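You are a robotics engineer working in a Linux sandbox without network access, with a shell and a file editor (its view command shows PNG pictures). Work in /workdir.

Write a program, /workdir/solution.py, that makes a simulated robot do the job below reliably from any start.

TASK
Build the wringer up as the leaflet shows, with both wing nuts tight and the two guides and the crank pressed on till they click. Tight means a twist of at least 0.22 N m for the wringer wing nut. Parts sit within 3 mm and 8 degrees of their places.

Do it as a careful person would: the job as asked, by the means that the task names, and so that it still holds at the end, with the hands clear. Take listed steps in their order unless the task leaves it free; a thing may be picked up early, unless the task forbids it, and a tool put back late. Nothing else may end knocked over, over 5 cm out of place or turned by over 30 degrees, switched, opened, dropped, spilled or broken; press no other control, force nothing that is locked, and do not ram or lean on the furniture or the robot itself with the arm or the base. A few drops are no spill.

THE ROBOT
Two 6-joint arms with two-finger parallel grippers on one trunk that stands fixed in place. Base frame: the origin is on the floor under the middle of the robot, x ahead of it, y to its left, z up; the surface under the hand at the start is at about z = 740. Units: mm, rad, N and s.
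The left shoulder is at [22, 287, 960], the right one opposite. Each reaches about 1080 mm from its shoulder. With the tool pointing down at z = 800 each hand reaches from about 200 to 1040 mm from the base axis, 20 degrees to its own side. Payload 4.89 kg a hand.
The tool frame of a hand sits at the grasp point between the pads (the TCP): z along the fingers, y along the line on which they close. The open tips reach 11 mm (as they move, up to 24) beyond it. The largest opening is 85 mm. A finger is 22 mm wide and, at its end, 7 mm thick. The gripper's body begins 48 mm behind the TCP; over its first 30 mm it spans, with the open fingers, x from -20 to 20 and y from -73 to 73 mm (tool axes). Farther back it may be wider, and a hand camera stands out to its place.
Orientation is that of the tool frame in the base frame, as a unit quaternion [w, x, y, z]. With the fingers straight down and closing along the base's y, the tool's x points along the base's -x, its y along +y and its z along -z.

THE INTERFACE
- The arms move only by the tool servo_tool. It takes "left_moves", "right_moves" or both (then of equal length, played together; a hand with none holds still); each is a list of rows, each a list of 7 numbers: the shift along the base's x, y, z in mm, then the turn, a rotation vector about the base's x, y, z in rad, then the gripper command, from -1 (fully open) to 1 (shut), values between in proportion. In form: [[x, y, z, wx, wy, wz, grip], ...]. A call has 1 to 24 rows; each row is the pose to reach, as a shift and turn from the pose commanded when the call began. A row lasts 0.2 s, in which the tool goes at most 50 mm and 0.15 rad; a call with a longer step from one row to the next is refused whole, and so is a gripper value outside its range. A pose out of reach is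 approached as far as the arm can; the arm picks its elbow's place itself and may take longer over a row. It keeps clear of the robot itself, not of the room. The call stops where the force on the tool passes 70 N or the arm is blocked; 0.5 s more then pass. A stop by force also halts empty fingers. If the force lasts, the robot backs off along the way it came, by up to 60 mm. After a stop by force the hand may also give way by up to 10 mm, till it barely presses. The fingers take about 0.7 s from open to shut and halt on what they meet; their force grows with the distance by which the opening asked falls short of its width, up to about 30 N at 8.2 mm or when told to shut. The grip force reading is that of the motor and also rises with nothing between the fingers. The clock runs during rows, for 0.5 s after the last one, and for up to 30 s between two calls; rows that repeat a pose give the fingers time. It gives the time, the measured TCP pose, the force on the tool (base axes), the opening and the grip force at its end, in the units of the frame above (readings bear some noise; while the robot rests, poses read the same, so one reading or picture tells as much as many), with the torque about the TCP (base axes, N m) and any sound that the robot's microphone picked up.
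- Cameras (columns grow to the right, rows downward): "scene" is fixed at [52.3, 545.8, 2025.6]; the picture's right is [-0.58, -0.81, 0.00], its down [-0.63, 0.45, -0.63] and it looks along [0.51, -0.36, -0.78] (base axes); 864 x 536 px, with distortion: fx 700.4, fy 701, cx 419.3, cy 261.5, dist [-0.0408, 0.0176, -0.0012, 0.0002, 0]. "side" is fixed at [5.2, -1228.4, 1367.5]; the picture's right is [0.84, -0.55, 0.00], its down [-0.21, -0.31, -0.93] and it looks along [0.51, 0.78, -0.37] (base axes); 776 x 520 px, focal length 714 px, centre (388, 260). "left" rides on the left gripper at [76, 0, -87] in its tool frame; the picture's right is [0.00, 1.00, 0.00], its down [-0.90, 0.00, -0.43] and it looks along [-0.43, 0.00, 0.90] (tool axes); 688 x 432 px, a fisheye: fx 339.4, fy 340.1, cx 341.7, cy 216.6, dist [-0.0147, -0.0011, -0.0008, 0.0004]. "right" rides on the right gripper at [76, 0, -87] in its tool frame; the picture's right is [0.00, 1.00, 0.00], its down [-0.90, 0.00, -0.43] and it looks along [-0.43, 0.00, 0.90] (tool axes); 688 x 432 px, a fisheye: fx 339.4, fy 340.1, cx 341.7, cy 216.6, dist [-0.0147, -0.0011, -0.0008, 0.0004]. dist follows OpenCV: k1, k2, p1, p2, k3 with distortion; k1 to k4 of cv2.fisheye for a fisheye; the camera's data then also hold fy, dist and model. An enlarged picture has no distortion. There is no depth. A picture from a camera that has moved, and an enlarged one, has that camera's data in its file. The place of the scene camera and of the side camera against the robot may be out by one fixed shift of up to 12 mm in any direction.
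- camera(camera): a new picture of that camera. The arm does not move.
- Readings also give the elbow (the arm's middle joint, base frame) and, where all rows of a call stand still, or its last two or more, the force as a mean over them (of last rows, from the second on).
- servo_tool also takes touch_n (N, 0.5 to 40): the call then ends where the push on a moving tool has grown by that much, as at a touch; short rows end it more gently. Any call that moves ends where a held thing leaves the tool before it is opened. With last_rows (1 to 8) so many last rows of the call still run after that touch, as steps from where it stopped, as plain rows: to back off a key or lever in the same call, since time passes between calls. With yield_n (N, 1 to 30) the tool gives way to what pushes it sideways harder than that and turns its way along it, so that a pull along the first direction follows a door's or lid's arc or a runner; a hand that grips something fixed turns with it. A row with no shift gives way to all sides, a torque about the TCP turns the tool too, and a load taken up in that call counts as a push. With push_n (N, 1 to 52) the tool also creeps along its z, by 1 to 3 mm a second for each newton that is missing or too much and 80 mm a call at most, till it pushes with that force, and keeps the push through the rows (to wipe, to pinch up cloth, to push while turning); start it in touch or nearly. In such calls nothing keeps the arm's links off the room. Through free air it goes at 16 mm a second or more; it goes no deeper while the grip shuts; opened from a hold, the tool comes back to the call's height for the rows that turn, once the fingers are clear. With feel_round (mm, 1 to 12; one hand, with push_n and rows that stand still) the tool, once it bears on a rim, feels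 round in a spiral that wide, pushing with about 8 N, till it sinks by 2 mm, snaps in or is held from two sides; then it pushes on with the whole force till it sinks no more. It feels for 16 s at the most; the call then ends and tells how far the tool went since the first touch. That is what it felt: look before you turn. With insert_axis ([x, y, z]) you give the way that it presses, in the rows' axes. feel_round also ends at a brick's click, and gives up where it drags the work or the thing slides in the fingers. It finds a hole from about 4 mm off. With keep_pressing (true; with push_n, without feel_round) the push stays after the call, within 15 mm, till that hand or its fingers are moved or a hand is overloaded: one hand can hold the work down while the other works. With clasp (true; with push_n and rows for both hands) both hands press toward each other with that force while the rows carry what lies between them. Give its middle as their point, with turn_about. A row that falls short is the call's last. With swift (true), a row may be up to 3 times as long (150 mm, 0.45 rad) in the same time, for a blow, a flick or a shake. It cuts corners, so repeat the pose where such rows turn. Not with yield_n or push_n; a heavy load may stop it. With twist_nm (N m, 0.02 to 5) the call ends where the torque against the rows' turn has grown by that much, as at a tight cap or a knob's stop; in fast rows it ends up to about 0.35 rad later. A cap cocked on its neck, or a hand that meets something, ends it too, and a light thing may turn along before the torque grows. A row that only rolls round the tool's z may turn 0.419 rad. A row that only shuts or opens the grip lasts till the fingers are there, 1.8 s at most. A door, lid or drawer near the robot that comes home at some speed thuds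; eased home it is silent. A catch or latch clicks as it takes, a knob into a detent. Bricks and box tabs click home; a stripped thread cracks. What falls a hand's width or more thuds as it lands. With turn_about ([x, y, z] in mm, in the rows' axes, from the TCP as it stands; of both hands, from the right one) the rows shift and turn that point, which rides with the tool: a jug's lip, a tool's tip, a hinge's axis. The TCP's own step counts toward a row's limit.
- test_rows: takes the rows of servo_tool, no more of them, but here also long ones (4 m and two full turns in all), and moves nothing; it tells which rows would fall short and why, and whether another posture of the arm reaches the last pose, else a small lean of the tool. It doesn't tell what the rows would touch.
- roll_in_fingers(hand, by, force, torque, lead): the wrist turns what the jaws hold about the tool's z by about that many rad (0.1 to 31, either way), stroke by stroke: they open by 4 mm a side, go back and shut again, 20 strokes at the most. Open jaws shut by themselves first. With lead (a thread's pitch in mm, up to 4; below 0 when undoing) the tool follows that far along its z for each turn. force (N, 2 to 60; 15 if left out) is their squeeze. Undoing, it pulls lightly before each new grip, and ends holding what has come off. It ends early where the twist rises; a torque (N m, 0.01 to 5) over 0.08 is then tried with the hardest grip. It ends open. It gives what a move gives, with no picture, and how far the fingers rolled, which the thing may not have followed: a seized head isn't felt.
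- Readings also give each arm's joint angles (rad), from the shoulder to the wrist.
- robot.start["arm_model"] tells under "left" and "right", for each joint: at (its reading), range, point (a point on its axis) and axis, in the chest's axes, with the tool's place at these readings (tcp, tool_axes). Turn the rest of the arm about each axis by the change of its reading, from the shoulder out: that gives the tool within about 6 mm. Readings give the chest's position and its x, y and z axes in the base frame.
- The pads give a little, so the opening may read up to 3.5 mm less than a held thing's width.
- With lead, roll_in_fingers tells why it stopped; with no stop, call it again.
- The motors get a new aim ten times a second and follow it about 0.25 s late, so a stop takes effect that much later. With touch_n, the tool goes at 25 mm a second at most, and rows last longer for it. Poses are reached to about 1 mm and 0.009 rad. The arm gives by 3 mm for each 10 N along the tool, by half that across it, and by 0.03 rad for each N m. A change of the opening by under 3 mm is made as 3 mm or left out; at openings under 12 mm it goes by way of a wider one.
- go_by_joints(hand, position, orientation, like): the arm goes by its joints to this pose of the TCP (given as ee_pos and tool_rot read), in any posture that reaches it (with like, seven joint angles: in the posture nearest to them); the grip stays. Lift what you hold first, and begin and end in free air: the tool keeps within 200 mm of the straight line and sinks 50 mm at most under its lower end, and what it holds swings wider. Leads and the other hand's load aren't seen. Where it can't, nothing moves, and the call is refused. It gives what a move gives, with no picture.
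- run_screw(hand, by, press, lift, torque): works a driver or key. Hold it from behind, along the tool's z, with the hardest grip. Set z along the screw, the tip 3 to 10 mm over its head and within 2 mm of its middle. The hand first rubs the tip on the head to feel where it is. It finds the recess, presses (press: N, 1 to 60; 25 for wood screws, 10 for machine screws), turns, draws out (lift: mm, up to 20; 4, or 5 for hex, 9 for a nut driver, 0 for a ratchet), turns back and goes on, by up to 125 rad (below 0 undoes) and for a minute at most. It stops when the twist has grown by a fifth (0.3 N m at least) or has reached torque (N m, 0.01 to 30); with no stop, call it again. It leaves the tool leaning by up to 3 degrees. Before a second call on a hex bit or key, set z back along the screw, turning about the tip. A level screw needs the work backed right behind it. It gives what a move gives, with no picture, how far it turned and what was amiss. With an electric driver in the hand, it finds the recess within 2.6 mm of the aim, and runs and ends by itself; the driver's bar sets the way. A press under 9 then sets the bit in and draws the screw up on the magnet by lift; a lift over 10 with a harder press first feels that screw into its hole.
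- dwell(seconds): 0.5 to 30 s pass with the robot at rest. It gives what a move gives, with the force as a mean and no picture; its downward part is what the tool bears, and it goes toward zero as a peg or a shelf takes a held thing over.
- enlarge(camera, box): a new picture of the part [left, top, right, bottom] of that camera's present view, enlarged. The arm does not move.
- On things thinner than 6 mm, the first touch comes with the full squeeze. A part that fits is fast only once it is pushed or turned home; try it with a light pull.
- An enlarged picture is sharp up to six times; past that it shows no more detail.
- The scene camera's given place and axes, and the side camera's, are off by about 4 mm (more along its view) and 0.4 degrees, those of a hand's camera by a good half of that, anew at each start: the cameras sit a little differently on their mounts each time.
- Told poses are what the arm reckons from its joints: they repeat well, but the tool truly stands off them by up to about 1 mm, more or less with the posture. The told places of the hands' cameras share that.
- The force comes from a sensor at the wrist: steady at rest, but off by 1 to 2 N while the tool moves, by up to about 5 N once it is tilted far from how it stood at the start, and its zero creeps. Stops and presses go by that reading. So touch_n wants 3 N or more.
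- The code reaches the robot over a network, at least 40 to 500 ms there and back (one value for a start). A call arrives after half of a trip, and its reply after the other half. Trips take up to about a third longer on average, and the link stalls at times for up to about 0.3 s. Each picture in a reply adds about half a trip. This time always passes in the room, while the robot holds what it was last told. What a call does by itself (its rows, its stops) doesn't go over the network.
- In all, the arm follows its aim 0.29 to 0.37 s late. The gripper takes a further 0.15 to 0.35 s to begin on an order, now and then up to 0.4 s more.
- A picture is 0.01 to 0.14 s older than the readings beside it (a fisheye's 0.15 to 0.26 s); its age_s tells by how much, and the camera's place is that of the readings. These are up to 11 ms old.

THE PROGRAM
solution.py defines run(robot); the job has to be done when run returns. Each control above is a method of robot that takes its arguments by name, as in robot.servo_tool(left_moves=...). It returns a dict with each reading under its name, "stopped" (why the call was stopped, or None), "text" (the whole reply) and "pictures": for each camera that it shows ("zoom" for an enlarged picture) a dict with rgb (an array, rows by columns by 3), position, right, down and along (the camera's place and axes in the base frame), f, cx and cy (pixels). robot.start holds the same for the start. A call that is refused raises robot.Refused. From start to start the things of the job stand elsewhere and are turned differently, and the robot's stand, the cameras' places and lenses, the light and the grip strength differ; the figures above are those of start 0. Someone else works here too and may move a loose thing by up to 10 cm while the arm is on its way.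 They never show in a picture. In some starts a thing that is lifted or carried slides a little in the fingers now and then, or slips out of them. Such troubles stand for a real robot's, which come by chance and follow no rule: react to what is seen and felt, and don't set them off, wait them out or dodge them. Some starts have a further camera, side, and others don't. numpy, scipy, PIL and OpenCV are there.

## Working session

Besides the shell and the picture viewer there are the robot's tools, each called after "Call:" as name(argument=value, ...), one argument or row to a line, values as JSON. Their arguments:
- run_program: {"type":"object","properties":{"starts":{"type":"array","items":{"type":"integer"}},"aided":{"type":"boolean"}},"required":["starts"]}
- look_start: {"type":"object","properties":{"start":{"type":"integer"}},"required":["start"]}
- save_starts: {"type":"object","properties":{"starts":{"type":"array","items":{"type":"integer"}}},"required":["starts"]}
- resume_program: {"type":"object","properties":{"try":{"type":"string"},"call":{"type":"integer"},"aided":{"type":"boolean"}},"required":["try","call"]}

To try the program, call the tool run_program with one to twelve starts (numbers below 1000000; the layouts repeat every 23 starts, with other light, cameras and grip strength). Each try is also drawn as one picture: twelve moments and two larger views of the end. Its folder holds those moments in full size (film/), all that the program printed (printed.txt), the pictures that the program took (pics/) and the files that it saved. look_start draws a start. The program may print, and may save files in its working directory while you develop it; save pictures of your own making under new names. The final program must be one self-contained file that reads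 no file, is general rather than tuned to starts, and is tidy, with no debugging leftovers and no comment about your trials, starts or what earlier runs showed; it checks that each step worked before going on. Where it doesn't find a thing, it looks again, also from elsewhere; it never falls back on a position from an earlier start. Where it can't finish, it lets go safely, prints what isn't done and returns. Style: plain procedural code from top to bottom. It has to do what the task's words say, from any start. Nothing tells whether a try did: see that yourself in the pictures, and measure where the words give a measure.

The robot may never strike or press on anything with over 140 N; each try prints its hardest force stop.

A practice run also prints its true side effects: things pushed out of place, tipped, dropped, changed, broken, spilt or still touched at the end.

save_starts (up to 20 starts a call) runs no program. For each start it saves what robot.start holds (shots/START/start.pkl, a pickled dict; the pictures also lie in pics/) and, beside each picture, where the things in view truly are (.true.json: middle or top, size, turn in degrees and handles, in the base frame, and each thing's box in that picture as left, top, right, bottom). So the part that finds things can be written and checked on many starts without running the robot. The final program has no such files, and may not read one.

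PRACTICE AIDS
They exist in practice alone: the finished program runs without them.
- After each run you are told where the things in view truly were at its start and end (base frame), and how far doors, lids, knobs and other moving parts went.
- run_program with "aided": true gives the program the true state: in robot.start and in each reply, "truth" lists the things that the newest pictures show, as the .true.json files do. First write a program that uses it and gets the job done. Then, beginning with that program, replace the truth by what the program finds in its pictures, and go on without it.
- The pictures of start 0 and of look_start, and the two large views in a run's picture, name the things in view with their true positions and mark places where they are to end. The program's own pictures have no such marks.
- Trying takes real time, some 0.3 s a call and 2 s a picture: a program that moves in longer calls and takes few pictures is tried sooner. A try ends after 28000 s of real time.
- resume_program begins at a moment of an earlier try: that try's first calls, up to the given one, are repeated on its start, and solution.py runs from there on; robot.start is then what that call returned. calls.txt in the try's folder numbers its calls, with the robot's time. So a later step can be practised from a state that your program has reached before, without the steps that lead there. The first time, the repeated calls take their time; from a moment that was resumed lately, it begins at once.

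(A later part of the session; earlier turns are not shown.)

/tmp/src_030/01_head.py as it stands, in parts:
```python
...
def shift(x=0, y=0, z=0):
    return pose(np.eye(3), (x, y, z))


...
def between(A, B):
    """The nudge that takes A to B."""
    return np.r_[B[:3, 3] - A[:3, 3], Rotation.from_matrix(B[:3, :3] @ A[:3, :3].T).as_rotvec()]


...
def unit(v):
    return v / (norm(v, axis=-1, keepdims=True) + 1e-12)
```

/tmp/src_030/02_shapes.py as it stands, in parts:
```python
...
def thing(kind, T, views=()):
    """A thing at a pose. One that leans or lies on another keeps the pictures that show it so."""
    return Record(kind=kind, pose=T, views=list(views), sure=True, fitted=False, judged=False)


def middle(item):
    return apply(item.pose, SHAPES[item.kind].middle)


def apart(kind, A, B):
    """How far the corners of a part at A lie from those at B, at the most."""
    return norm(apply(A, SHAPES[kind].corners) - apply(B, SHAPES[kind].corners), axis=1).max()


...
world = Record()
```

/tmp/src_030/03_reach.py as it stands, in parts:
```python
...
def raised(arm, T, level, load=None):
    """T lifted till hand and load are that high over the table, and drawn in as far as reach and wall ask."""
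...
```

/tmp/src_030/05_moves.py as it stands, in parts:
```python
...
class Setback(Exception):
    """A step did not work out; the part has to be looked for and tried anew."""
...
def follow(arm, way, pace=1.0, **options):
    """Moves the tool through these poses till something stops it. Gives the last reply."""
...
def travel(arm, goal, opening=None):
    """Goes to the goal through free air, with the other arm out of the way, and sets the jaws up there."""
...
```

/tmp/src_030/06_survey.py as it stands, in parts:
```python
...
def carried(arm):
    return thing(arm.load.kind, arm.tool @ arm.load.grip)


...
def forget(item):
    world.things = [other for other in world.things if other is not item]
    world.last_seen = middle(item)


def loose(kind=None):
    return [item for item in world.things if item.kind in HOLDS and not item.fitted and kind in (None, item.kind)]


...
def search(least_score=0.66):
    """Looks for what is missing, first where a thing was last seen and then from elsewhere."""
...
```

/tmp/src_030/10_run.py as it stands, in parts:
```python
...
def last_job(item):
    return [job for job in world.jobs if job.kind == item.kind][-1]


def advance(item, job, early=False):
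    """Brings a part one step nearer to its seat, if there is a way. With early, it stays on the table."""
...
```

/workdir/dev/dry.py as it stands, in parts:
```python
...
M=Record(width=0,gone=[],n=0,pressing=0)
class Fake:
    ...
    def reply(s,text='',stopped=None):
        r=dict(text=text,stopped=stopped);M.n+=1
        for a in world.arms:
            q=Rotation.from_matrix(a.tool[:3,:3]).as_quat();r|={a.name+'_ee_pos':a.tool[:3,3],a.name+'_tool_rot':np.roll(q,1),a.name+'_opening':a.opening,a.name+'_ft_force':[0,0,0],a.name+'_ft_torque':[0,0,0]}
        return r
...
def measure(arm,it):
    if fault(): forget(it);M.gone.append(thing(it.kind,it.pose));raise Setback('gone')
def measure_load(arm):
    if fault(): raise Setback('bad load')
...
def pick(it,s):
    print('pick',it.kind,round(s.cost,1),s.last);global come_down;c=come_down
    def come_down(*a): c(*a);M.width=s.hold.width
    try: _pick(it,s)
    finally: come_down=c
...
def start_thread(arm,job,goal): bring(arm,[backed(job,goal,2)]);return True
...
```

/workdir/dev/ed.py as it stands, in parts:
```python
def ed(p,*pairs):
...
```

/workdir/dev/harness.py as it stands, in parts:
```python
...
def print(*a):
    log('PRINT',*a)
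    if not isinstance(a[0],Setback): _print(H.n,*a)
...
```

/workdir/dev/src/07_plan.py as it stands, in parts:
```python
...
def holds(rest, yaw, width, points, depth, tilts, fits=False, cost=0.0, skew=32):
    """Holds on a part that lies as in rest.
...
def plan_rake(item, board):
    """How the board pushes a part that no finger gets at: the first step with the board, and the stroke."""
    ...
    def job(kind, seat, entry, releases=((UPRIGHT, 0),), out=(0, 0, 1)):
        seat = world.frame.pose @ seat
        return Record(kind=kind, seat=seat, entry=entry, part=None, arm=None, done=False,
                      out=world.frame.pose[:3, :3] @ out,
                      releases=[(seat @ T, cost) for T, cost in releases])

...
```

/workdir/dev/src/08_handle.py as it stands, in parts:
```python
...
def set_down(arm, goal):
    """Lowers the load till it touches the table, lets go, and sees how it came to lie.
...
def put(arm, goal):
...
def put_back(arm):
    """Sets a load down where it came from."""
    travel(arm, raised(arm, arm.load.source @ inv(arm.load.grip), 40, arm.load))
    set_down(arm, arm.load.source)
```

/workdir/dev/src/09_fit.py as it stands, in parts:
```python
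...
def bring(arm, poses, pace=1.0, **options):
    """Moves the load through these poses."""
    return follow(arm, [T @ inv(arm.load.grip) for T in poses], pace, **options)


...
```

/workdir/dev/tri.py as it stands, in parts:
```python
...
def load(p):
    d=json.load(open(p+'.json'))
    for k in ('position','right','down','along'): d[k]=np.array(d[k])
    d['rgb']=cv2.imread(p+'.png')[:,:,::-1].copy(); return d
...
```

```bash
cd /workdir/dev/src; cat 08_handle.py 09_fit.py 10_run.py
```

```text
# ---------------------------------------------------------------- picking up and putting down

def edge_field(pic):
    """The direction of the edges at each pixel near the fingers, whichever side of them is the lighter."""
    per_mm = pic.f / 115
    smooth = cv2.GaussianBlur(pic.lab, (0, 0), 0.2 * per_mm)
    gx, gy = (cv2.Sobel(smooth, -1, *order) * per_mm / 8 for order in ((1, 0), (0, 1)))
    energy = (gx * gx + gy * gy).sum(2) + 1e-6
    scale = np.sqrt(energy * (cv2.GaussianBlur(energy, (0, 0), 1.5 * per_mm) + 4))
    field = np.dstack([(gx * gx - gy * gy).sum(2) / scale, 2 * (gx * gy).sum(2) / scale]).astype(np.float32)
    return field - cv2.GaussianBlur(field, (0, 0), 1.5 * per_mm)


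def looks(pic, field, marks):
    """How the picture looks at these points, which are given in the camera's axes."""
    return unit(cv2.remap(field, project(pic, marks).astype(np.float32), None, cv2.INTER_LINEAR).ravel())


def take_over(arm, item, step):
    """Makes a part that the jaws have just shut on the arm's load, and notes how it looks in them."""
    forget(item)
    level = turn("z", np.degrees(np.arctan2(-arm.tool[0, 1], arm.tool[1, 1])))
    source = item.pose @ step.grasp @ inv(step.hold.tool)
    held = thing(item.kind, arm.tool @ inv(step.hold.tool))
    held.pose = shift(*across(middle(thing(item.kind, source)) - middle(held), arm.tool[:3, 1])) @ held.pose
    pic = snap(arm, held)
    reaches = (6, 4, 3, 2, 1, 0.6, 0.4)[0 if apart(item.kind, source, item.pose) > 1 else 2:]
    held.pose, _ = refine([pic], held, world.things, (3, 1, 0.02, 0.01, 0.0003, 0.02), reaches, level)
    points = apply(held.pose, SHAPES[item.kind].points)
    points = apply(inv(pic.eye), points[in_view(pic, points, [held] + hand_things(pic.tool, pic.opening))])
    marks = points[:, None] + [(x, y, 0) for x, y in product(np.linspace(-1, 1, 7), repeat=2)]
    arm.load = Record(kind=item.kind, grip=inv(arm.tool) @ held.pose, hold=step.hold, shut=arm.opening,
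                      marks=marks, look=looks(pic, edge_field(pic), marks), source=shift(z=2.5) @ source)


def measure_load(arm):
    """Measures how far the load has slid in the fingers since it was last looked at."""
    load, pic = arm.load, snap(arm, carried(arm))
    field, up = edge_field(pic), pic.eye[2, :3]
    score, sunk = max((load.look @ looks(pic, field, load.marks - d * up) - 0.1 * (d != 0), d) for d in np.arange(-5, 14, 0.25))
    if score < 0.1:
        raise Setback(f"the {load.kind} does not lie in the fingers as it should")
    load.grip, load.marks = shift(*-sunk * arm.tool[2, :3]) @ load.grip, load.marks - sunk * up
    load.look = unit(load.look + looks(pic, field, load.marks))
    return score


def has_room(arm, tool, opening, item=None):
    """Whether the hand can still come down to that pose."""
    others = [other for other in world.things if other is not item]
    return (np.hypot(*posture(arm, tool)[1:3]) < STRETCH + 1.5
            and room_along(arm, way_up(arm, tool, 105), opening, others, arm.load) > 0.5)


def come_down(item, step):
    """Brings the empty hand to its pose at the part, and measures the part on the way."""
    arm, planned = step.arm, item.pose
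    world.tried.append(planned @ step.grasp)
    travel(arm, raised(arm, planned @ step.grasp, 105), step.opening)
    look_around(arm)
    if not any(other is item for other in world.things):
        raise Setback(f"the {item.kind} is not where it was")
    for short in (4, 0):
        measure(arm, item)
        if apart(item.kind, planned, item.pose) > 7 or norm(planned[2, :3] - item.pose[2, :3]) > 0.2:
            raise Setback(f"the {item.kind} lies otherwise than planned for")
        goal = shift(z=short) @ item.pose @ step.grasp
        if short and not has_room(arm, item.pose @ step.grasp, step.opening, item):
            raise Setback(f"there is no room to get at the {item.kind}")
        follow(arm, way_up(arm, goal, 105)[::-1] if short else [goal], touch_n=5)
        if norm(between(arm.tool, goal)[:3]) > 3:
            raise Setback(f"the fingers met something on the way to the {item.kind}")


def shove(item, step):
    """Pushes a part over the table to where it can be taken."""
    come_down(item, step)
    follow(step.arm, [shift(*step.stroke) @ step.arm.aim], 0.1, touch_n=6)
    forget(item)
    follow(step.arm, [shift(*unit(step.stroke) * -8) @ step.arm.aim], 0.2)


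def pick(item, step):
    arm = step.arm
    come_down(item, step)
    set_jaws(arm, 0)
    if not -5 < arm.opening - step.hold.width < 2.5:
        set_jaws(arm, step.opening)
        raise Setback(f"the fingers did not get the {item.kind}")
    take_over(arm, item, step)
    if stopped := rise(arm, 60, 0.4)["stopped"]:
        raise Setback(stopped)


def let_go(arm, play=JAW_PLAY):
    """Opens the jaws a little. Gives the thing that they held."""
    item = carried(arm)
    set_jaws(arm, arm.load.hold.width + play)
    world.things.append(item)
    arm.load = None
    return item


def set_down(arm, goal):
    """Lowers the load till it touches the table, lets go, and sees how it came to lie.

    A finger that is under the part is drawn out sideways, which lets the part down on its foot.
    """
    height = apply(goal, SHAPES[arm.load.kind].corners)[:, 2].min() - world.table_z
    for push in (3, 5):
        if carried(arm).pose[2, 3] > goal[2, 3] + 3.5 - height:
            follow(arm, [shift(z=-3.5 - height) @ goal @ inv(arm.load.grip)], 0.05, touch_n=push)
    hold, under = arm.load.hold, abs(arm.tool[2, 1]) > 0.75
    item = let_go(arm, 6 if under else JAW_PLAY)
    if under:
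        follow(arm, [shift(*-22 * unit(arm.tool[:2, 2])) @ arm.tool], 0.1)
        goal = goal @ hold.tool @ inv(hold.standing)
    item.pose = shift(z=-2.5) @ goal
    rise(arm, 105)
    measure(arm, item)


def put(arm, goal):
    travel(arm, raised(arm, goal @ inv(arm.load.grip), 20, arm.load))
    measure_load(arm)
    look_around(arm)
    if not has_room(arm, goal @ inv(arm.load.grip), arm.load.hold.width + JAW_PLAY):
        raise Setback(f"there is no room to put the {arm.load.kind} down")
    set_down(arm, goal)


def put_back(arm):
    """Sets a load down where it came from."""
    travel(arm, raised(arm, arm.load.source @ inv(arm.load.grip), 40, arm.load))
    set_down(arm, arm.load.source)


# ---------------------------------------------------------------- fitting

PITCH, TIGHT = 1, 0.35
TOPS = {"feed board": 12, "guide": 32.8, "crank": 26}
CRANK_SAG = 9


def sight_frame(arm):
    """By how much the frame, as the hand's camera sees it from here, stands off its noted pose."""
    others = besides(world.frame) + ([carried(arm)] if arm.load else [])
    T, _ = refine([snap(arm)], thing("frame", arm.frame), others, (0.7, 0.7, 0.02, 0.0002, 0.0002, 0.001), (2, 1.5, 1, 0.6, 0.4))
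    return shift(z=world.table_z - T[2, 3]) @ T @ inv(world.frame.pose)


def backed(job, T, distance):
    """T moved along the way out of the seat to that distance from it."""
    return shift(*job.out * (distance - standoff(job, T))) @ T


def aims(job, goal):
    """The goal, and then goals a little to each side of it."""
    u = unit(across(np.array([1.0, 0, 0]), job.out))
    return [goal] + [shift(*radius * (np.cos(angle) * u + np.sin(angle) * np.cross(job.out, u))) @ goal
                     for radius in (0.9, 1.8) for angle in np.arange(0, 6.2, 0.95 / radius)]


def bring(arm, poses, pace=1.0, **options):
    """Moves the load through these poses."""
    return follow(arm, [T @ inv(arm.load.grip) for T in poses], pace, **options)


def wiggle(arm, job, aim):
    """Wiggles a long part under a light push, so that both of its ends find their way in."""
    low = inv(world.frame.pose) @ backed(job, aim, standoff(job, carried(arm).pose) - 3.5)
    waves = np.sin(np.linspace(0, 2 * np.pi, 45)[1:, None] * (5, 2, 0, 0, 0, 3)) * (1.3, 2.8, 0, 0, 0, 0.018)
    bring(arm, [world.frame.pose @ nudged(low, wave) for wave in waves], bearing=True)


def slide_in(arm, job, goal):
    """Slides the load to the goal. On a rim it tries a little to each side; where it rubs, it gives way."""
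    enough = standoff(job, goal) + (1.3 if job.kind == "trough" else 2)
    pushes = (10, 12, 14) if job.kind == "crank" else (6, 8, 11, 14, 14)
    for aim in aims(job, goal):
        bring(arm, [backed(job, aim, job.entry + 3)], 0.5)
        free = arm.force
        for push in pushes:
            bring(arm, [shift(*job.out * (2 - pushes[0])) @ aim], touch_n=push)
            if standoff(job, carried(arm).pose) > enough and SHAPES[job.kind].radius > 80 and push < 14:
                wiggle(arm, job, aim)
                bring(arm, [shift(*job.out * -4) @ aim], touch_n=push)
            if standoff(job, carried(arm).pose) > enough and job.kind != "crank":
                measure_load(arm)
            distance = standoff(job, carried(arm).pose)
            if distance <= enough:
                return True
            if distance > job.entry - 3:
                break
            aim = shift(*across(arm.force - free, job.out) / 5) @ aim
    return False


def start_thread(arm, job, goal):
    """Sets the nut on its stud and turns it under a light push, till it stays on against a pull."""
    for aim in aims(job, goal):
        bring(arm, [backed(job, aim, job.entry + 3)] * 3)
        free = arm.force
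        bring(arm, [backed(job, aim, job.entry - 7)], 0.03, touch_n=4)
        height = standoff(job, carried(arm).pose)
        for start in (0, 60):
            bring(arm, [backed(job, aim, height - 2) @ turn("z", -start - a) for a in range(0, 61, 6)], bearing=True)
            height = standoff(job, carried(arm).pose)
        bring(arm, [backed(job, aim, height + 3) @ turn("z", -120)] * 3, bearing=True)
        if (free - arm.force) @ job.out > 3:
            bring(arm, [backed(job, aim, height) @ turn("z", -120)], bearing=True)
            return True
    return False


def in_seat(arm, job):
    """Whether the hand's camera sees the job's part in its seat, from here or from elsewhere."""
    item, others = thing(job.kind, job.seat), besides(job.part)
    for view in [arm.tool] + frame_views(arm)[1:4]:
        if view is not arm.tool:
            travel(arm, view, 85)
        pic = snap(arm, item)
        _, agree = refine([pic], item, others, (1, 1, 2, 0.01, 0.01, 0.01), (3, 2, 1, 0.6))
        share, match = colour_match(pic, item, others)
        if share > 0.1 and agree + match > {"wing nut": 0.55, "crank": 0.6, "cream roller": 1.15}.get(job.kind, 0.85):
            return True
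    return False


def note_seated(arm, job, T):
    job.arm, job.part, job.left_at = arm, thing(job.kind, job.seat), T
    job.part.fitted = True
    world.things.append(job.part)


def check_seated(job):
    if not in_seat(job.arm, job):
        forget(job.part)
        job.part = None
        raise Setback(f"the {job.kind} did not stay in its place")


def fit(arm, job, goal):
    """Brings the load before its seat, looks at both, puts it in and lets go."""
    travel(arm, backed(job, goal, clear_of(job)) @ inv(arm.load.grip))
    measure_load(arm)
    if (start_thread if job.kind == "wing nut" else slide_in)(arm, job, sight_frame(arm) @ goal):
        item = let_go(arm, 6)
        forget(item)
        note_seated(arm, job, item.pose)
    follow(arm, [shift(*job.out * max(clear_of(job), 40)) @ arm.aim], 0.4)
    if arm.load:
        raise Setback(f"the {job.kind} does not go in")
    check_seated(job)


def tighten(job):
    """Runs a nut down its stud. Tells whether it is tight on the yoke."""
    arm = job.arm
    hold = min((hold for hold in HOLDS[job.kind] if hold.fits), key=lambda hold: remoteness(job.left_at @ hold.tool, arm.tool))
    travel(arm, shift(z=30) @ job.left_at @ hold.tool, hold.width + JAW_PLAY)
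    follow(arm, [job.left_at @ hold.tool], touch_n=5)
    for _ in range(6):
        reply = note(world.robot.roll_in_fingers(hand=arm.name, by=31, lead=PITCH, torque=TIGHT))
        arm.aim, arm.jaws = arm.tool, 1 - arm.opening / 42.5
        if "torque asked for" in reply["text"]:
            break
    job.left_at = backed(job, job.left_at, max(0, standoff(job, arm.tool @ inv(hold.tool))))
    tight = "torque asked for" in reply["text"] and standoff(job, job.left_at) < 3.5
    rise(arm, OVER_ALL)
    if tight:
        world.things.append(thing("wings", job.seat))
    return tight


def pressing_pose(job):
    """The roomiest pose in which a corner of the shut fingers stands over the part's top."""
    def cost(T):
        way = [shift(*job.out * -d) @ T for d in (12, 5)] + way_up(job.arm, T, OVER_ALL)
        return (strain(job.arm, T) + 1.5 * T[:3, 2] @ job.out + mistrust(T)
                + tightness(room_along(job.arm, way, 0, besides(job.part)), 2)
                + tightness(3 * room_along(job.arm, way[1:], 0, [job.part]), 2))

    poses = [job.seat @ shift(z=TOPS[job.kind] + 15) @ turn("z", heading) @ turn("y", -tilt) @ shift(7.5, 0, -5)
             @ turn("z", flip) @ DOWN @ shift(z=-tip(0))
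             for heading, tilt, flip in product(range(0, 360, 30), (15, 22, 30, 38, 45), (0, 180))]
    least, T = min(((cost(T), T) for T in poses if strain(job.arm, T) < np.inf), key=lambda entry: entry[0], default=(np.inf, None))
    if least == np.inf:
        job.arm = next(arm for arm in world.arms if arm is not job.arm)
        raise Setback(f"there is no room to press the {job.kind} home")
    return T


def press(job):
    """Presses on the part with shut fingers. Tells whether the board lies down, or another part has clicked.

    A crank that is let go sags on its axle, so the fingers meet it low and rub it up straight.
    """
    arm, start = job.arm, pressing_pose(job)
    sag, force = CRANK_SAG * (job.kind == "crank"), 8 if job.kind == "feed board" else 55
    world.tried.append(start)
    rise(arm, 150)
    travel(arm, shift(*job.out * 1.5 * sag) @ shift(z=-sag) @ start, 0)
    free = arm.force
    follow(arm, [shift(*job.out * -15) @ shift(z=-sag) @ start], 0.04, touch_n=4)
    for _ in range(sag // 3):
        follow(arm, [shift(*job.out * -2.7) @ shift(z=3.2) @ arm.aim], 0.03, bearing=True)
    for _ in range(25):
        if not world.clicked and (arm.force - free) @ job.out < force and between(arm.tool, start)[:3] @ job.out < 15:
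            follow(arm, [shift(*job.out * -1.5) @ arm.aim], bearing=True)
    proud = 10 - between(arm.tool, start)[:3] @ job.out
    follow(arm, [shift(*job.out * 1.5 * sag) @ start], 0.2)
    rise(arm, OVER_ALL)
    return abs(proud + 1) < 2.5 if job.kind == "feed board" else world.clicked


def secure(job):
    """Tightens a seated part or presses it home, if it needs that."""
    if job.kind == "wing nut":
        job.done = tighten(job)
    else:
        job.done = job.kind not in TOPS or world.clicked or press(job)
    if not job.done:
        check_seated(job)
        raise Setback(f"the {job.kind} is not home yet")


# ---------------------------------------------------------------- the job

def begin(robot):
    world.robot, world.surveyed, world.clicked = robot, False, False
    world.things, world.jobs, world.tried, world.spare_moves = [], [], [], 30
    world.table_z, world.table = 740, np.array([[500, -1400], [1150, 1400]])
    world.arms = [Record(name=name, side=side, jaws=-1.0, load=None, parked=False, table_tint=None, camera_error=np.eye(4),
                         base=np.add(robot.start["chest position"], robot.start["arm_model"][name]["point"][0]))
                  for name, side in (("left", 1), ("right", -1))]
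    note(robot.start)
    for arm in world.arms:
        shot = robot.start["pictures"][arm.name]
        arm.aim = arm.tool
        arm.mount = inv(arm.tool) @ camera_pose(shot)
        arm.lens = Record(f=shot["f"], centre=np.array([shot["cx"], shot["cy"]]), size=np.array(shot["rgb"].shape[1::-1]))


def last_job(item):
    return [job for job in world.jobs if job.kind == item.kind][-1]


def advance(item, job, early=False):
    """Brings a part one step nearer to its seat, if there is a way. With early, it stays on the table."""
    cost = access(item, besides(item))
    step = plan(item, job, early) if cost < np.inf else None
    push = plan_shove(item) if cost > 9 or not step else None
    if push and (not step or push.cost + 4 < cost):
        shove(item, push)
    elif step:
        pick(item, step)
        if step.last:
            fit(step.arm, job, step.goal)
        else:
            put(step.arm, step.goal)
    return bool(push or step)


def free_hemmed_in():
    """Moves a loose part that would be much harder to take when its turn comes. Tells whether there was one."""
    for item in loose() if world.spare_moves else ():
        if not item.judged:
            later = access(item, built_before(last_job(item)))
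            if later == np.inf or later > 3 and later > access(item, besides(item)) + 2:
                world.spare_moves -= 1
                if advance(item, last_job(item), True):
                    return True
            item.judged = True
    return False


def clear_around(item):
    """Moves the nearest loose part away from a thing. Tells whether there was one."""
    near = [(gaps(placed_balls(other.pose, SHAPES[other.kind].balls), [item], 150).min(), other)
            for other in loose() if other is not item and "roller" not in other.kind]
    return any(gap < 150 and advance(other, last_job(other), True) for gap, other in sorted(near, key=lambda entry: entry[0]))


def take_stock(job):
    """Puts back what a hand still holds, and looks for what is missing. A part may have fallen into its seat."""
    for arm in world.arms:
        if arm.load:
            put_back(arm)
    arm = min(world.arms, key=lambda arm: norm(arm.tool[:3, 3] - job.seat[:3, 3]))
    if lacks(job.kind) and not job.part and norm(world.last_seen[:2] - job.seat[:2, 3]) < 80 and in_seat(arm, job):
        note_seated(arm, job, job.releases[0][0])
    if missing() not in ([], world.unfound):
        search()
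    if job.arm and not job.part and lacks(job.kind):
        print(f"the {job.kind} was felt to go in and is seen nowhere else")
        note_seated(job.arm, job, job.left_at)
    for least_score in (0.6, 0.45):
        if not job.part and not loose(job.kind):
            search(least_score)


def do(job):
    """Works at a job till it is done, there is no way on, or it has gone wrong too often."""
    world.tried, world.clicked = [], False
    for _ in range(30):
        try:
            take_stock(job)
            if job.part:
                secure(job)
            elif not free_hemmed_in():
                parts = sorted(loose(job.kind), key=lambda item: access(item, besides(item)))
                if not any(advance(item, job) for item in parts) and not any(map(clear_around, parts)):
                    print(f"no {job.kind} can be got at")
                    return False
        except (Setback, world.robot.Refused) as setback:
            print(setback)
        if job.done:
            break
    return job.done


def leave():
    """Lets go of what is held, and takes both hands clear."""
    for arm in world.arms:
        try:
            if arm.load:
                put_back(arm)
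        except Setback as setback:
            print(setback)
        park(arm)


def run(robot):
    begin(robot)
    if survey():
        world.jobs = list_jobs()
        for job in world.jobs:
            if not do(job):
                print("not done:", ", ".join(job.kind for job in world.jobs if not job.done))
                break
    else:
        print("not done: anything, since the wringer's frame was not found")
    leave()
```

```bash
cd /workdir/dev; cat mk.py mk.sh harness.py e14.py ed.py lg.sh p12.py
```

```text
#!/usr/bin/env python3
# mk.py JOBS [state.pkl|-] [extra.py]
import sys,glob,base64,zlib
s=''.join(open(f).read() for f in sorted(glob.glob('/workdir/dev/src/*.py')))+'\n'+open('/workdir/dev/harness.py').read()
st=base64.b64encode(zlib.compress(open(sys.argv[2],'rb').read())) if len(sys.argv)>2 and sys.argv[2]!='-' else None
s+='\nafter=None\n'+(open(sys.argv[3]).read() if len(sys.argv)>3 else '')
s+=f'\ndef run(robot): dev_run(robot,{sys.argv[1]},{st!r},after)\n'
compile(s,'s','exec');open('/workdir/solution.py','w').write(s)
#!/bin/bash
cd /workdir/dev; cat src/*.py "$@" > ../solution.py
# ================= development harness
import pickle,json,time,traceback,base64,zlib
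np.set_printoptions(precision=2,suppress=True,linewidth=220)
H=Record(n=0,t=0,truth={},log=None,k=0,end=time.time()+3000,drop=0,rng=np.random.default_rng(1))
def log(*a):
    H.log.write(f'[{H.n} {H.t:.0f}] '+' '.join(str(x) for x in a)+'\n');H.log.flush()
class Spy:
    def __init__(s,r): s.r=r;s.start=r.start;s.Refused=r.Refused
    def __getattr__(s,name):
        def f(**k):
            if time.time()>H.end: raise TimeoutError()
            for a in getattr(world,'arms',()):
                rows=k.get(a.name+'_moves')
                if rows and a.load and len(k)==1 and len(rows)>3 and norm(rows[-1][:3])>25 and H.rng.random()<H.drop:
                    j=H.rng.integers(0,len(rows)-2);rows+=[list(rows[-1]) for _ in range(min(4,24-len(rows)))]
                    for row in rows[j:j+3]: row[6]=1-(a.opening+12)/42.5
                    log('DROP',a.load.kind,(a.tool[:3,3]+rows[j+1][:3]).round())
            r=getattr(s.r,name)(**k);H.n+=1;H.t=r.get('time_s',H.t)
            if 'truth' in r and name!='servo_tool': H.truth=r['truth']
            extra=[l for l in r['text'].split('\n') if not l.startswith(('left_','right_','time_s','chest','truth')) and l.strip() and 'joints allow' not in l and 'hardest press' not in l and 'stops so far' not in l and name not in('enlarge','camera')]
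            o={a:b for a,b in k.items() if not a.endswith('moves') and a not in('box','camera')}
            if extra or o:
                h='left' if 'left_moves' in k or k.get('hand')=='left' else 'right'
                log('  ',name[:5],o,r.get(h+'_ee_pos'),'F',r.get(h+'_ft_force'),'M',r.get(h+'_ft_torque'),'w',r.get(h+'_opening'),' | '.join(extra).replace("the force on the tool changed by as much as was asked; the commanded pose now lies on the row's line, as far along as the tool got",'TOUCH')[:300])
            return r
        return f
def mm(v): return np.round(v*np.array([1,1,1,57.3,57.3,57.3]),2)
def draw(pic,items,others,name):
    im=pic.rgb[:,:,::-1].copy()
    for it in items:
        P,uv,n,c=outline(pic,it.kind,inv(pic.eye)@it.pose,[o for o in others if o is not it]+hand_things(pic.tool,pic.opening))
        if len(P)<3: continue
        o,w=find_edges(pic,uv,n,c,np.full(len(P),4.))
        for a,b in zip(uv,w): cv2.circle(im,(int(a[0]*8),int(a[1]*8)),10,(255,255,0) if b>.2 else (0,0,255),-1,cv2.LINE_AA,3)
    cv2.putText(im,f'{H.n} {name}',(5,28),0,.9,(255,255,255),2);cv2.imwrite(f'v{H.n:04d}_{name.split()[0]}.jpg',im)
def wrap(name):
    def deco(g):
        f=globals()[name];globals()[name]=lambda *a,**k:g(f,*a,**k)
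    return deco
def true_err(it):
    c=[np.array(t['centre']) for t in H.truth if it.kind.split()[-1] in t['name'] and it.kind.split()[0] in t['name']]
    return (middle(it)-min(c,key=lambda p:norm(p-middle(it)))).round(1) if c else None
@wrap('picture')
def _(f,arm,shot):
    p=f(arm,shot);p.rgb=shot['rgb'];H.pic=p
    cv2.imwrite(f'r{H.n:04d}.png',shot['rgb'][:,:,::-1])
    pickle.dump((dict(shot,rgb=None),arm,world.things),open(f'r{H.n:04d}.pkl','wb'));return p
@wrap('refine')
def _(f,*a,**k):
    r=f(*a,**k);H.agree=round(r[1],2);return r
@wrap('recognise')
def _(f,pic,kinds,*a):
    s,it=f(pic,kinds,*a);log('recognise',kinds,round(s,2),it and (it.kind,middle(it).round(),true_err(it),it.pose[2,:3]),'LEAN'*bool(it and it.views))
    if world.surveyed and s>.44: draw(pic,[it],world.things,f'r {it.kind} {s:.2f}')
    return s,it
@wrap('in_seat')
def _(f,arm,job):
    n=H.n;r=f(arm,job);log('seat',job.kind,r,H.n-n,H.agree,np.round(colour_match(H.pic,thing(job.kind,job.seat),besides(job.part)),2),'true',true_err(thing(job.kind,job.seat)));return r
@wrap('calibrate')
def _(f,*a):
    r=f(*a);log('cal',mm(between(np.eye(4),r[0])),r[1][:3,3],round(r[2],2),world.table.ravel());return r
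@wrap('look_around')
def _(f,arm,*a):
    m=missing();f(arm,*a)
    if m or missing(): log('missing',missing())
@wrap('measure')
def _(f,arm,it,*a):
    T=it.pose
    try: f(arm,it,*a)
    finally: log('measure',it.kind,H.agree,np.round(colour_match(H.pic,it,besides(it)),2),mm(between(T,it.pose)),'true',true_err(it));draw(H.pic,[it],world.things,'m '+it.kind)
@wrap('measure_load')
def _(f,arm,*a):
    T=arm.load.grip@shift(*SHAPES[arm.load.kind].middle)
    H.agree=0
    try: H.agree=round(f(arm,*a),2)
    finally:
        if arm.load: it=carried(arm);log('load',it.kind,H.agree,np.round(colour_match(H.pic,it,world.things),2),mm(between(T,arm.load.grip@shift(*SHAPES[it.kind].middle))),'w',arm.opening,'F',arm.force,'true',true_err(it));draw(H.pic,[it],world.things,'l '+it.kind)
@wrap('sight_frame')
def _(f,arm):
    E=f(arm);F=E@world.frame.pose;p=arm.tool[:3,3];log('frame',H.agree,(apply(F@inv(arm.frame),p)-p).round(2),mm(between(arm.frame,F))[3:]);draw(H.pic,[thing('frame',F)],besides(world.frame)+([carried(arm)] if arm.load else []),'f');return E
@wrap('pick')
def _(f,it,s):
    log('PICK',it.kind,middle(it).round(),s.arm.name,round(s.cost,1),'k',approach(it,s.chain[0][2])[0],[posture(world.arms[c[0]],T)[3:].round().tolist() for c,T in zip(s.chain,s.tools)]);f(it,s)
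@wrap('shove')
def _(f,it,s):
    log('SHOVE',it.kind,middle(it).round(),s.arm.name,round(s.cost,1),s.stroke.round(),s.opening);f(it,s)
@wrap('set_jaws')
def _(f,arm,w):
    r=f(arm,w)
    if w==0: log('shut',arm.opening)
    return r
@wrap('let_go')
def _(f,arm,*a):
    it=f(arm,*a);M=inv(arm.frame)@it.pose;log('let go',it.kind,M[:3,3],'tilt',np.degrees(M[:2,2]).round(1));return it
@wrap('take_over')
def _(f,arm,it,s):
    f(arm,it,s);it=carried(arm);M=shift(*SHAPES[it.kind].middle);log('take',H.agree,mm(between(inv(s.hold.tool)@M,arm.load.grip@M)),'w',arm.opening,'true',true_err(it));draw(H.pic,[it],world.things,'t '+it.kind)
_print=print
def print(*a):
    log('PRINT',*a)
    if not isinstance(a[0],Setback): _print(H.n,*a)
each=None
def save_state(k):
    world.calls=H.n
    pickle.dump({a:b for a,b in vars(world).items() if a!='robot'},open(f'state{k}.pkl','wb'));log('STATE',k,'call',H.n)
def dev_run(robot,jobs,state=None,after=None):
    H.log=open('log.txt','w');robot=Spy(robot);t0=time.time()
    try:
        if state: vars(world).update(pickle.loads(zlib.decompress(base64.b64decode(state))));world.robot=robot;note(robot.start);H.n=getattr(world,'calls',263);[setattr(a,'aim',a.tool) for a in world.arms if not hasattr(a,'aim')]
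        else: begin(robot);assert survey()
        world.jobs=list_jobs()
        for k in jobs:
            save_state(k);job=world.jobs[k];log('=====',k,job.kind)
            if not do(job): print('FAILED',k,job.kind);break
            if each: each(k)
        save_state(99)
        if after: after()
        leave()
    except Exception as e: print([(f.name,f.lineno) for f in traceback.extract_tb(e.__traceback__) if f.name not in('_','<lambda>')][:9],repr(e))
    print('real',round(time.time()-t0),'cpu',round(time.process_time()))
def outside(p,half=70,tag='s',cams=('side','scene')):
    """zoomed picture of a fixed camera round a point"""
    for c in cams:
        try:
            if not hasattr(H,c): setattr(H,c,world.robot.camera(camera=c)['pictures'][c])
        except Exception: continue
        s=getattr(H,c);q=apply(inv(camera_pose(s)),p);uv=q[:2]/q[2]*s['f']+[s['cx'],s['cy']];h=half*s['f']/q[2]
        r=world.robot.enlarge(camera=c,box=[int(uv[0]-1.5*h),int(uv[1]-h),int(uv[0]+1.5*h),int(uv[1]+h)])
        cv2.imwrite(f'v{H.n:04d}_{tag}.jpg',r['pictures']['zoom']['rgb'][:,:,::-1]);return
def tru(word): log('TRUE',[(t['name'].split()[-1],t['centre'],t['yaw'],t['tilt']) for t in H.truth if word in t['name'] and t['centre'][2]>775])
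TROUGHS={0: [661.0, -141.0], 1: [674.0, 11.0], 2: [684.0, 78.0], 3: [690.0, -140.0], 4: [676.0, 49.0], 5: [676.0, -273.0], 6: [680.0, -243.0], 7: [632.0, 21.0], 8: [695.0, 385.0], 9: [644.0, -91.0], 10: [644.0, 51.0], 11: [690.0, 71.0], 12: [653.0, -145.0], 13: [649.0, -89.0], 14: [731.0, -68.0], 15: [675.0, -103.0], 16: [687.0, -96.0], 17: [716.0, -162.0], 18: [681.0, -46.0], 19: [674.0, -29.0]}
DROPS=(6,13,14)
_do=do
def do(job):
    c=[t['centre'][:2] for t in world.robot.start['truth'] if 'trough' in t['name']][0];L=min(TROUGHS,key=lambda i:norm(np.subtract(TROUGHS[i],c)))
    if L not in DROPS: return _do(job)
    H.rng=np.random.default_rng(int(time.time())+L);H.end=time.time()+1900
    kinds=['wing nut']*3+['guide','spring','pressure block','axle block']*2+['crank','crank','yoke','feed board','trough','red roller','cream roller']
    for kind in ['wing nut']+list(H.rng.permutation(kinds))+list(H.rng.permutation(kinds)):
        kind=str(kind)
        if not loose(kind): continue
        item=loose(kind)[H.rng.integers(len(loose(kind)))];rest=[t for t in loose(kind) if t is not item];job=last_job(item)
        H.drop=.55;world.tried=[];log('=====',99,kind);n=0;ok='LOOP'
        for attempt in range(10):
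            try:
                for a in world.arms:
                    if a.load: put_back(a)
                for s in (.66,.6,.45):
                    if len(loose(kind))<=len(rest): search(s)
                c=sorted(loose(kind),key=lambda t:-min([norm(middle(t)-middle(u)) for u in rest]+[999]))
                if len(c)<=len(rest): ok='LOST';break
                if 'roller' in kind or H.rng.random()<.4 and H.drop:
                    step=plan(c[0],job)
                    if not step: ok='NOWAY';break
                    pick(c[0],step)
                    if H.drop: rise(step.arm,250,.7)
                    H.drop=0;put_back(step.arm);ok='OK';break
                k=H.k
                if not advance(c[0],job,True): ok='NOWAY';break
                if H.k>k: ok='OK';break
            except Setback as e:
                print(e)
                if 'slipped' in str(e): H.drop=0;n+=1
        log('RESULT',kind,ok,n,attempt)
        if ok!='OK':
            for a in world.arms: park(a)
            outside(world.frame.pose[:3,3],420,'o',('scene',));log('TRUE',[(t['centre'],t['yaw'],t['tilt']) for t in H.truth if kind.split()[-1] in t['name']])
@wrap('put')
def _(f,*a): f(*a);H.k+=1
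def ed(p,*pairs):
    p=p if '/' in p else __import__('glob').glob(f'/workdir/dev/src/{p}*')[0];s=open(p).read()
    for a,b in zip(pairs[::2],pairs[1::2]):
        if isinstance(a,tuple):
            i=s.index(a[0]);j=s.index(a[1],i+1) if a[1] else len(s);s=s[:i]+b+s[j:]
        else:
            assert a in s,a; s=s.replace(a,b)
    open(p,'w').write(s)
#!/bin/bash
# lg.sh RUN[_START] [from-pattern] [width]: compact log
r=${1%%_*}; s=${1#*_}; [ "$s" = "$1" ] && s='*'
sed -n "/${2:-STATE}/,\$p" /workdir/runs/$(printf %03d $r)_start$s/log.txt | grep -v -e "touch_n': 5" -e STATE | sed -e 's/stopped in row \([0-9]*\) ([a-z]* hand)://' -e "s/servo {'touch_n': \([0-9.]*\)}/t\1/" -e 's/, / /g' -e 's/  */ /g' -e 's/\[ /[/g' -e 's/ \]/]/g' -e 's/array//g' -e 's/^\[\([0-9]*\) [0-9]*\]/\1/' -e "s/{'hand.*torque': [0-9.]*}//" | cut -c1-${3:-200}
from p1 import *
def show(p): return f'{p.cost:.1f}'+''.join(('LR'[c[0]] if k%2==0 else '>')+f'{np.degrees(np.arccos(min(1,-T[2,2]))):.0f}' for k,(c,T) in enumerate(zip(p.chain,p.tools)))
def test(t):
    t0=time.time();a=access(t,besides(t));s=a==np.inf and plan_shove(t);p=None
    if a==np.inf and not s: p,st=plan_rake(t,loose('feed board')[0])
    print(middle(t).round(),'access',round(a,1),'shove',s and s.stroke.round(),'rake',p and (show(p),st.round(),(p.tools[-1]@inv(HOLDS['feed board'][p.chain[-1][3]].tool))[2,:3],posture(world.arms[p.chain[-1][0]],p.tools[-1]).round()),round(time.time()-t0),'s',flush=True)
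def init(i): setup(i);world.tried=[];world.jobs=list_jobs();world.table[1,0]=1280;world.things[2].pose=shift(1055,world.frame.pose[1,3]+400,740)
if sys.argv[1]=='8':
    init(8)
    for t in loose('wing nut'): test(t)
else:
    init(4);t=loose('wing nut')[0]
    for x,y in ((1120,-218),(1160,-218),(1190,-218),(1225,-218),(1100,0),(1160,0),(1100,-550)):
        t.pose=shift(x,y,740)@RESTS['wing nut'][2][0];test(t)
```

```bash
cd /workdir/dev; cp -r src /tmp/src_032; grep -h -o "stopped in row.*passed its limit.\{0,200\}" ../runs/032_start92/log.txt | sort | uniq -c | sort -rn | head -3; grep -l "passed its limit" ../runs/*/log.txt; grep -h -o "blocked.\{0,100\}" ../runs/*/log.txt | sort | uniq -c | head -3; cat dry.py | head -70
```

```text
     34 stopped in row 14 (right hand): the force on the tool passed its limit at 70 N (the readings are from after the stop); the commanded pose is now the measured one
      4 stopped in row 14 (right hand): the force on the tool passed its limit at 76 N (the readings are from after the stop); the commanded pose is now the measured one
      4 stopped in row 14 (right hand): the force on the tool passed its limit at 71 N (the readings are from after the stop); the commanded pose is now the measured one
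../runs/027_start37/log.txt
../runs/032_start92/log.txt
     23 blocked (forearm on something outside); the commanded pose is now the measured one
     56 blocked (hand on something outside); the commanded pose is now the measured one
     16 blocked; the commanded pose is now the measured one
# kinematic dry run with mocked vision: dry.py LAYOUT [fault rate]
import sys
exec(open('tl.py').read());exec(open('p1.py').read().split("if __name__")[0].replace('from tl import *',''))
rng=np.random.default_rng(int(sys.argv[3]) if len(sys.argv)>3 else 0);P=float(sys.argv[2]) if len(sys.argv)>2 else 0
fault=lambda:rng.random()<P
M=Record(width=0,gone=[],n=0,pressing=0)
class Fake:
    class Refused(Exception): pass
    start=pickle.load(open('/workdir/shots/0/start.pkl','rb'))
    def reply(s,text='',stopped=None):
        r=dict(text=text,stopped=stopped);M.n+=1
        for a in world.arms:
            q=Rotation.from_matrix(a.tool[:3,:3]).as_quat();r|={a.name+'_ee_pos':a.tool[:3,3],a.name+'_tool_rot':np.roll(q,1),a.name+'_opening':a.opening,a.name+'_ft_force':[0,0,0],a.name+'_ft_torque':[0,0,0]}
        return r
    def servo_tool(s,left_moves=None,right_moves=None,**k):
        arm=world.arms[left_moves is None];rows=np.array(left_moves or right_moves);d=np.diff(np.vstack([np.zeros(7),rows]),axis=0)
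        assert len(rows)<=24 and norm(d[:,:3],axis=1).max()<50,rows
        arm.tool=nudged(arm.tool,rows[-1,:6]);arm.opening=max(42.5*(1-rows[-1,6]),M.width if arm.opening>2 else 0)
        if 42.5*(1-rows[-1,6])>M.width and len(rows)==1 and not rows[0,:3].any(): M.width=0;arm.opening=42.5*(1-rows[-1,6])
        if np.hypot(*posture(arm,arm.tool)[1:3])>817: print('  OVERREACH',posture(arm,arm.tool))
        if arm.load and rng.random()<P/10: arm.opening=M.width=0;M.gone.append(thing(arm.load.kind,shift(z=-2.5)@arm.load.source))
        f=sys._getframe(3).f_code.co_name
        return s.reply('heard: snap' if f=='press' and len(rows)==1 and not fault() else '')
    def roll_in_fingers(s,**k): return s.reply('fingers rolled: 36.0\nstopped: torque asked for','the twist at the wrist rose to the torque asked for')|{'fingers rolled':36}
def snap(*a): return None
def look_around(*a): world.things+=M.gone;M.gone=[]
def measure(arm,it):
    if fault(): forget(it);M.gone.append(thing(it.kind,it.pose));raise Setback('gone')
def measure_load(arm):
    if fault(): raise Setback('bad load')
def sight_frame(arm): return UPRIGHT
def take_over(arm,item,step): forget(item);arm.load=Record(kind=item.kind,grip=inv(step.hold.tool),hold=step.hold,shut=arm.opening,source=shift(z=2.5)@item.pose@step.grasp@inv(step.hold.tool))
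_pick,_shove,_thread=pick,shove,start_thread
def pick(it,s):
    print('pick',it.kind,round(s.cost,1),s.last);global come_down;c=come_down
    def come_down(*a): c(*a);M.width=s.hold.width
    try: _pick(it,s)
    finally: come_down=c
def shove(it,s): print('shove',it.kind);_shove(it,s);M.gone.append(thing(it.kind,shift(*s.stroke)@it.pose))
def start_thread(arm,job,goal): bring(arm,[backed(job,goal,2)]);return True
def survey(): setup(int(sys.argv[1]));world.surveyed=True;[setattr(a,'frame',world.frame.pose) for a in world.arms];world.unfound=[];return True
def in_seat(arm,job): return bool(job.part) and not fault()
_press=press
def press(job): return _press(job) or job.kind=="feed board"
if 'run' in globals(): run(Fake())
else:
    begin(Fake());survey();world.jobs=list_jobs()
    for job in world.jobs: assert do(job)
print(M.n,'calls')
```

```bash
cd /workdir/dev; diff -r src /tmp/src_032 && echo same; grep -n -B6 -A3 "passed its limit" ../runs/027_start37/log.txt | cut -c1-260 | head -50; grep -l "blocked" ../runs/*/log.txt
```

```text
same
61-[101 210] PICK wing nut [ 736. -461.  748.] right 3.1 k 0 [[21.0, -22.0, -44.0], [-50.0, 39.0, -28.0], [0.0, -0.0, -60.0], [-0.0, 0.0, -8.0]]
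62-[104 212] measure wing nut 0.88 [1.   0.99] [-0.37 -0.05 -0.    0.   -0.    0.2 ] true [-0.7  1.1  0.8]
63-[105 218]    servo {'touch_n': 5} [731.5, -451.3, 771.4] F [0.1, -1.0, 1.4] M [0.23, 0.07, 0.06] w 44.0 
64-[106 218] measure wing nut 0.86 [1.   0.96] [ 0.07  0.01  0.   -0.    0.   -0.15] true [-0.6  1.2  0.8]
65-[107 220]    servo {'touch_n': 5} [731.2, -451.3, 767.2] F [0.0, -1.2, 1.1] M [0.23, 0.06, 0.06] w 44.0 
66-[108 221]    servo {'touch_n': 3} [731.3, -450.9, 764.1] F [0.1, -1.0, 1.7] M [0.17, 0.06, 0.05] w 44.0 stopped in row 4 (right hand): TOUCH
67:[110 224]    servo {} [731.5, -450.1, 768.4] F [0.1, -0.8, 0.6] M [0.16, 0.04, 0.01] w 0.0 stopped in row 1 (right hand): the force on the tool passed its limit at 70 N (the readings are from after the stop); the commanded pose is now the measured one
68-[110 224] shut 0.0
69-[111 226] PRINT the fingers did not get the wing nut
70-[111 226] PICK wing nut [ 735. -461.  748.] right 3.4 k 0 [[26.0, -28.0, 136.0], [49.0, 21.0, 18.0], [0.0, 0.0, 20.0], [-0.0, 0.0, -8.0]]
../runs/024_start54/log.txt
../runs/024_start62/log.txt
../runs/025_start54/log.txt
../runs/026_start54/log.txt
../runs/029_start38/log.txt
../runs/029_start47/log.txt
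```

```bash
cd /workdir/dev; cat > /tmp/edit1.py <<'EOF'
import sys; sys.path.insert(0,'/workdir/dev')
from ed import ed
ed('01','from itertools import product','from itertools import product, takewhile')
ed('07','''    earlier = world.jobs[:[other is job for other in world.jobs].index(True)]
''','''    earlier = takewhile(lambda other: other is not job, world.jobs)
''')
ed('05','''    if "row's line" in (reply["stopped"] or ""):
''','''    world.knocks += bool(re.search("passed its limit|blocked", reply["stopped"] or ""))
    if "row's line" in (reply["stopped"] or ""):
''','''    """Moves the tool through these poses till something stops it. Gives the last reply."""
    steps = [arm.aim]
''','''    """Moves the tool through these poses till something stops it, and slowly after a knock. Gives the last reply."""
    steps, pace = [arm.aim], min(pace, 0.15) if world.knocks else pace
''')
ed('08','''def put_back(arm):
    """Sets a load down where it came from."""
    travel(arm, raised(arm, arm.load.source @ inv(arm.load.grip), 40, arm.load))
    set_down(arm, arm.load.source)
''','''def put_back(arm):
    """Sets a load down where it came from."""
    travel(arm, raised(arm, arm.load.source @ inv(arm.load.grip), 40, arm.load))
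    set_down(arm, arm.load.source)


def rake(arm, item, goal, stroke):
    """Pushes a part over the table with the board that the hand holds. The board's stroke ends at the goal."""
    start, planned = shift(*-stroke) @ goal, item.pose
    travel(arm, raised(arm, start @ inv(arm.load.grip), 40, arm.load))
    measure_load(arm)
    measure(arm, item)
    if apart(item.kind, planned, item.pose) > 5:
        raise Setback(f"the {item.kind} lies otherwise than planned for")
    bring(arm, [start], touch_n=5)
    if norm(between(carried(arm).pose, start)[:3]) > 4:
        raise Setback(f"the board met something on the way to the {item.kind}")
    bring(arm, [goal], 0.1, touch_n=6)
    forget(item)
    world.last_seen = world.last_seen + stroke
    follow(arm, [shift(*unit(stroke) * -8) @ arm.aim], 0.2)
    put_back(arm)
''')
ed('09','''def bring(arm, poses, pace=1.0, **options):
    """Moves the load through these poses."""
    return follow(arm, [T @ inv(arm.load.grip) for T in poses], pace, **options)


''','')
ed('05','''def set_jaws(arm''','''def bring(arm, poses, pace=1.0, **options):
    """Moves the load through these poses."""
    return follow(arm, [T @ inv(arm.load.grip) for T in poses], pace, **options)


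def set_jaws(arm''')
ed('10','''world.things, world.jobs, world.tried, world.spare_moves = [], [], [], 30''','''world.things, world.jobs, world.tried, world.knocks, world.spare_moves = [], [], [], 0, 30''',
'''def free_hemmed_in():''','''def fetch(item):
    """Takes a step toward raking in a part that is out of reach, if there is a way."""
    for board in loose("feed board") if item.kind != "feed board" else ():
        step, stroke = plan_rake(item, board)
        if step:
            pick(board, step)
            if step.last:
                rake(step.arm, item, step.goal, stroke)
            else:
                put(step.arm, step.goal)
            return True
    return False


def free_hemmed_in():''',
'''                if advance(item, last_job(item), True):
''','''                if advance(item, last_job(item), True) or later == np.inf and fetch(item):
''',
'''    world.tried, world.clicked = [], False
''','''    world.tried, world.knocks, world.clicked = [], 0, False
''',
'''                if not any(advance(item, job) for item in parts) and not any(map(clear_around, parts)):
''','''                if not (any(advance(item, job) for item in parts) or any(map(clear_around, parts)) or any(map(fetch, parts))):
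''',
'''        if job.done:
            break
''','''        if job.done or world.knocks > 4:
            break
''')
EOF
diff -r src /tmp/src_032 && python3 /tmp/edit1.py; diff -r src /tmp/src_032 | wc -l
cat >> dry.py <<'EOF'
EOF
python3 - <<'EOF'
s=open('/workdir/dev/dry.py').read()
if '_rake' not in s:
    s=s.replace("def start_thread(arm,job,goal)","_rake=rake\ndef rake(arm,it,goal,stroke): print('rake',it.kind,middle(it).round(),stroke.round());_rake(arm,it,goal,stroke);M.gone.append(thing(it.kind,shift(*stroke)@it.pose))\ndef start_thread(arm,job,goal)")
    open('/workdir/dev/dry.py','w').write(s)
EOF
time timeout 550 python3 dry.py 8 2>&1 | uniq -c | head -70
```

```text
88
      1 pick pressure block 5.0 False
      1 pick feed board 2.5 True
      1 rake wing nut [1020.  295.  748.] [-55.  32.   0.]
      1 shove wing nut
      1 pick wing nut 5.2 False
      2 shove wing nut
      1 pick trough 0.5 True
      1 pick axle block 2.9 True
      1 pick axle block 3.0 True
      1 pick cream roller 1.1 True
      1 pick red roller 1.1 True
      2 pick pressure block 1.5 True
      2 pick spring 0.8 True
      1 pick yoke 0.1 True
      1 pick wing nut 0.1 True
      1 pick wing nut 8.9 False
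      1 pick wing nut 0.1 True
      1 pick feed board 5.7 True
      1 pick guide 3.6 False
      1 pick guide 4.0 False
      1 pick guide 0.4 True
     27 the guide is not home yet
      1 not done: guide, guide, crank
      1 481 calls
real	0m55.754s
user	0m56.078s
sys	0m0.150s
```

```bash
cd /workdir/dev; ./mk.py 'range(16)' && tail -3 ../solution.py; du -sh ../runs; df -h /workdir | tail -1
```

```text
after=None

def run(robot): dev_run(robot,range(16),None,after)
13G	../runs
/dev/vda        252G   14G   68G  17% /
```

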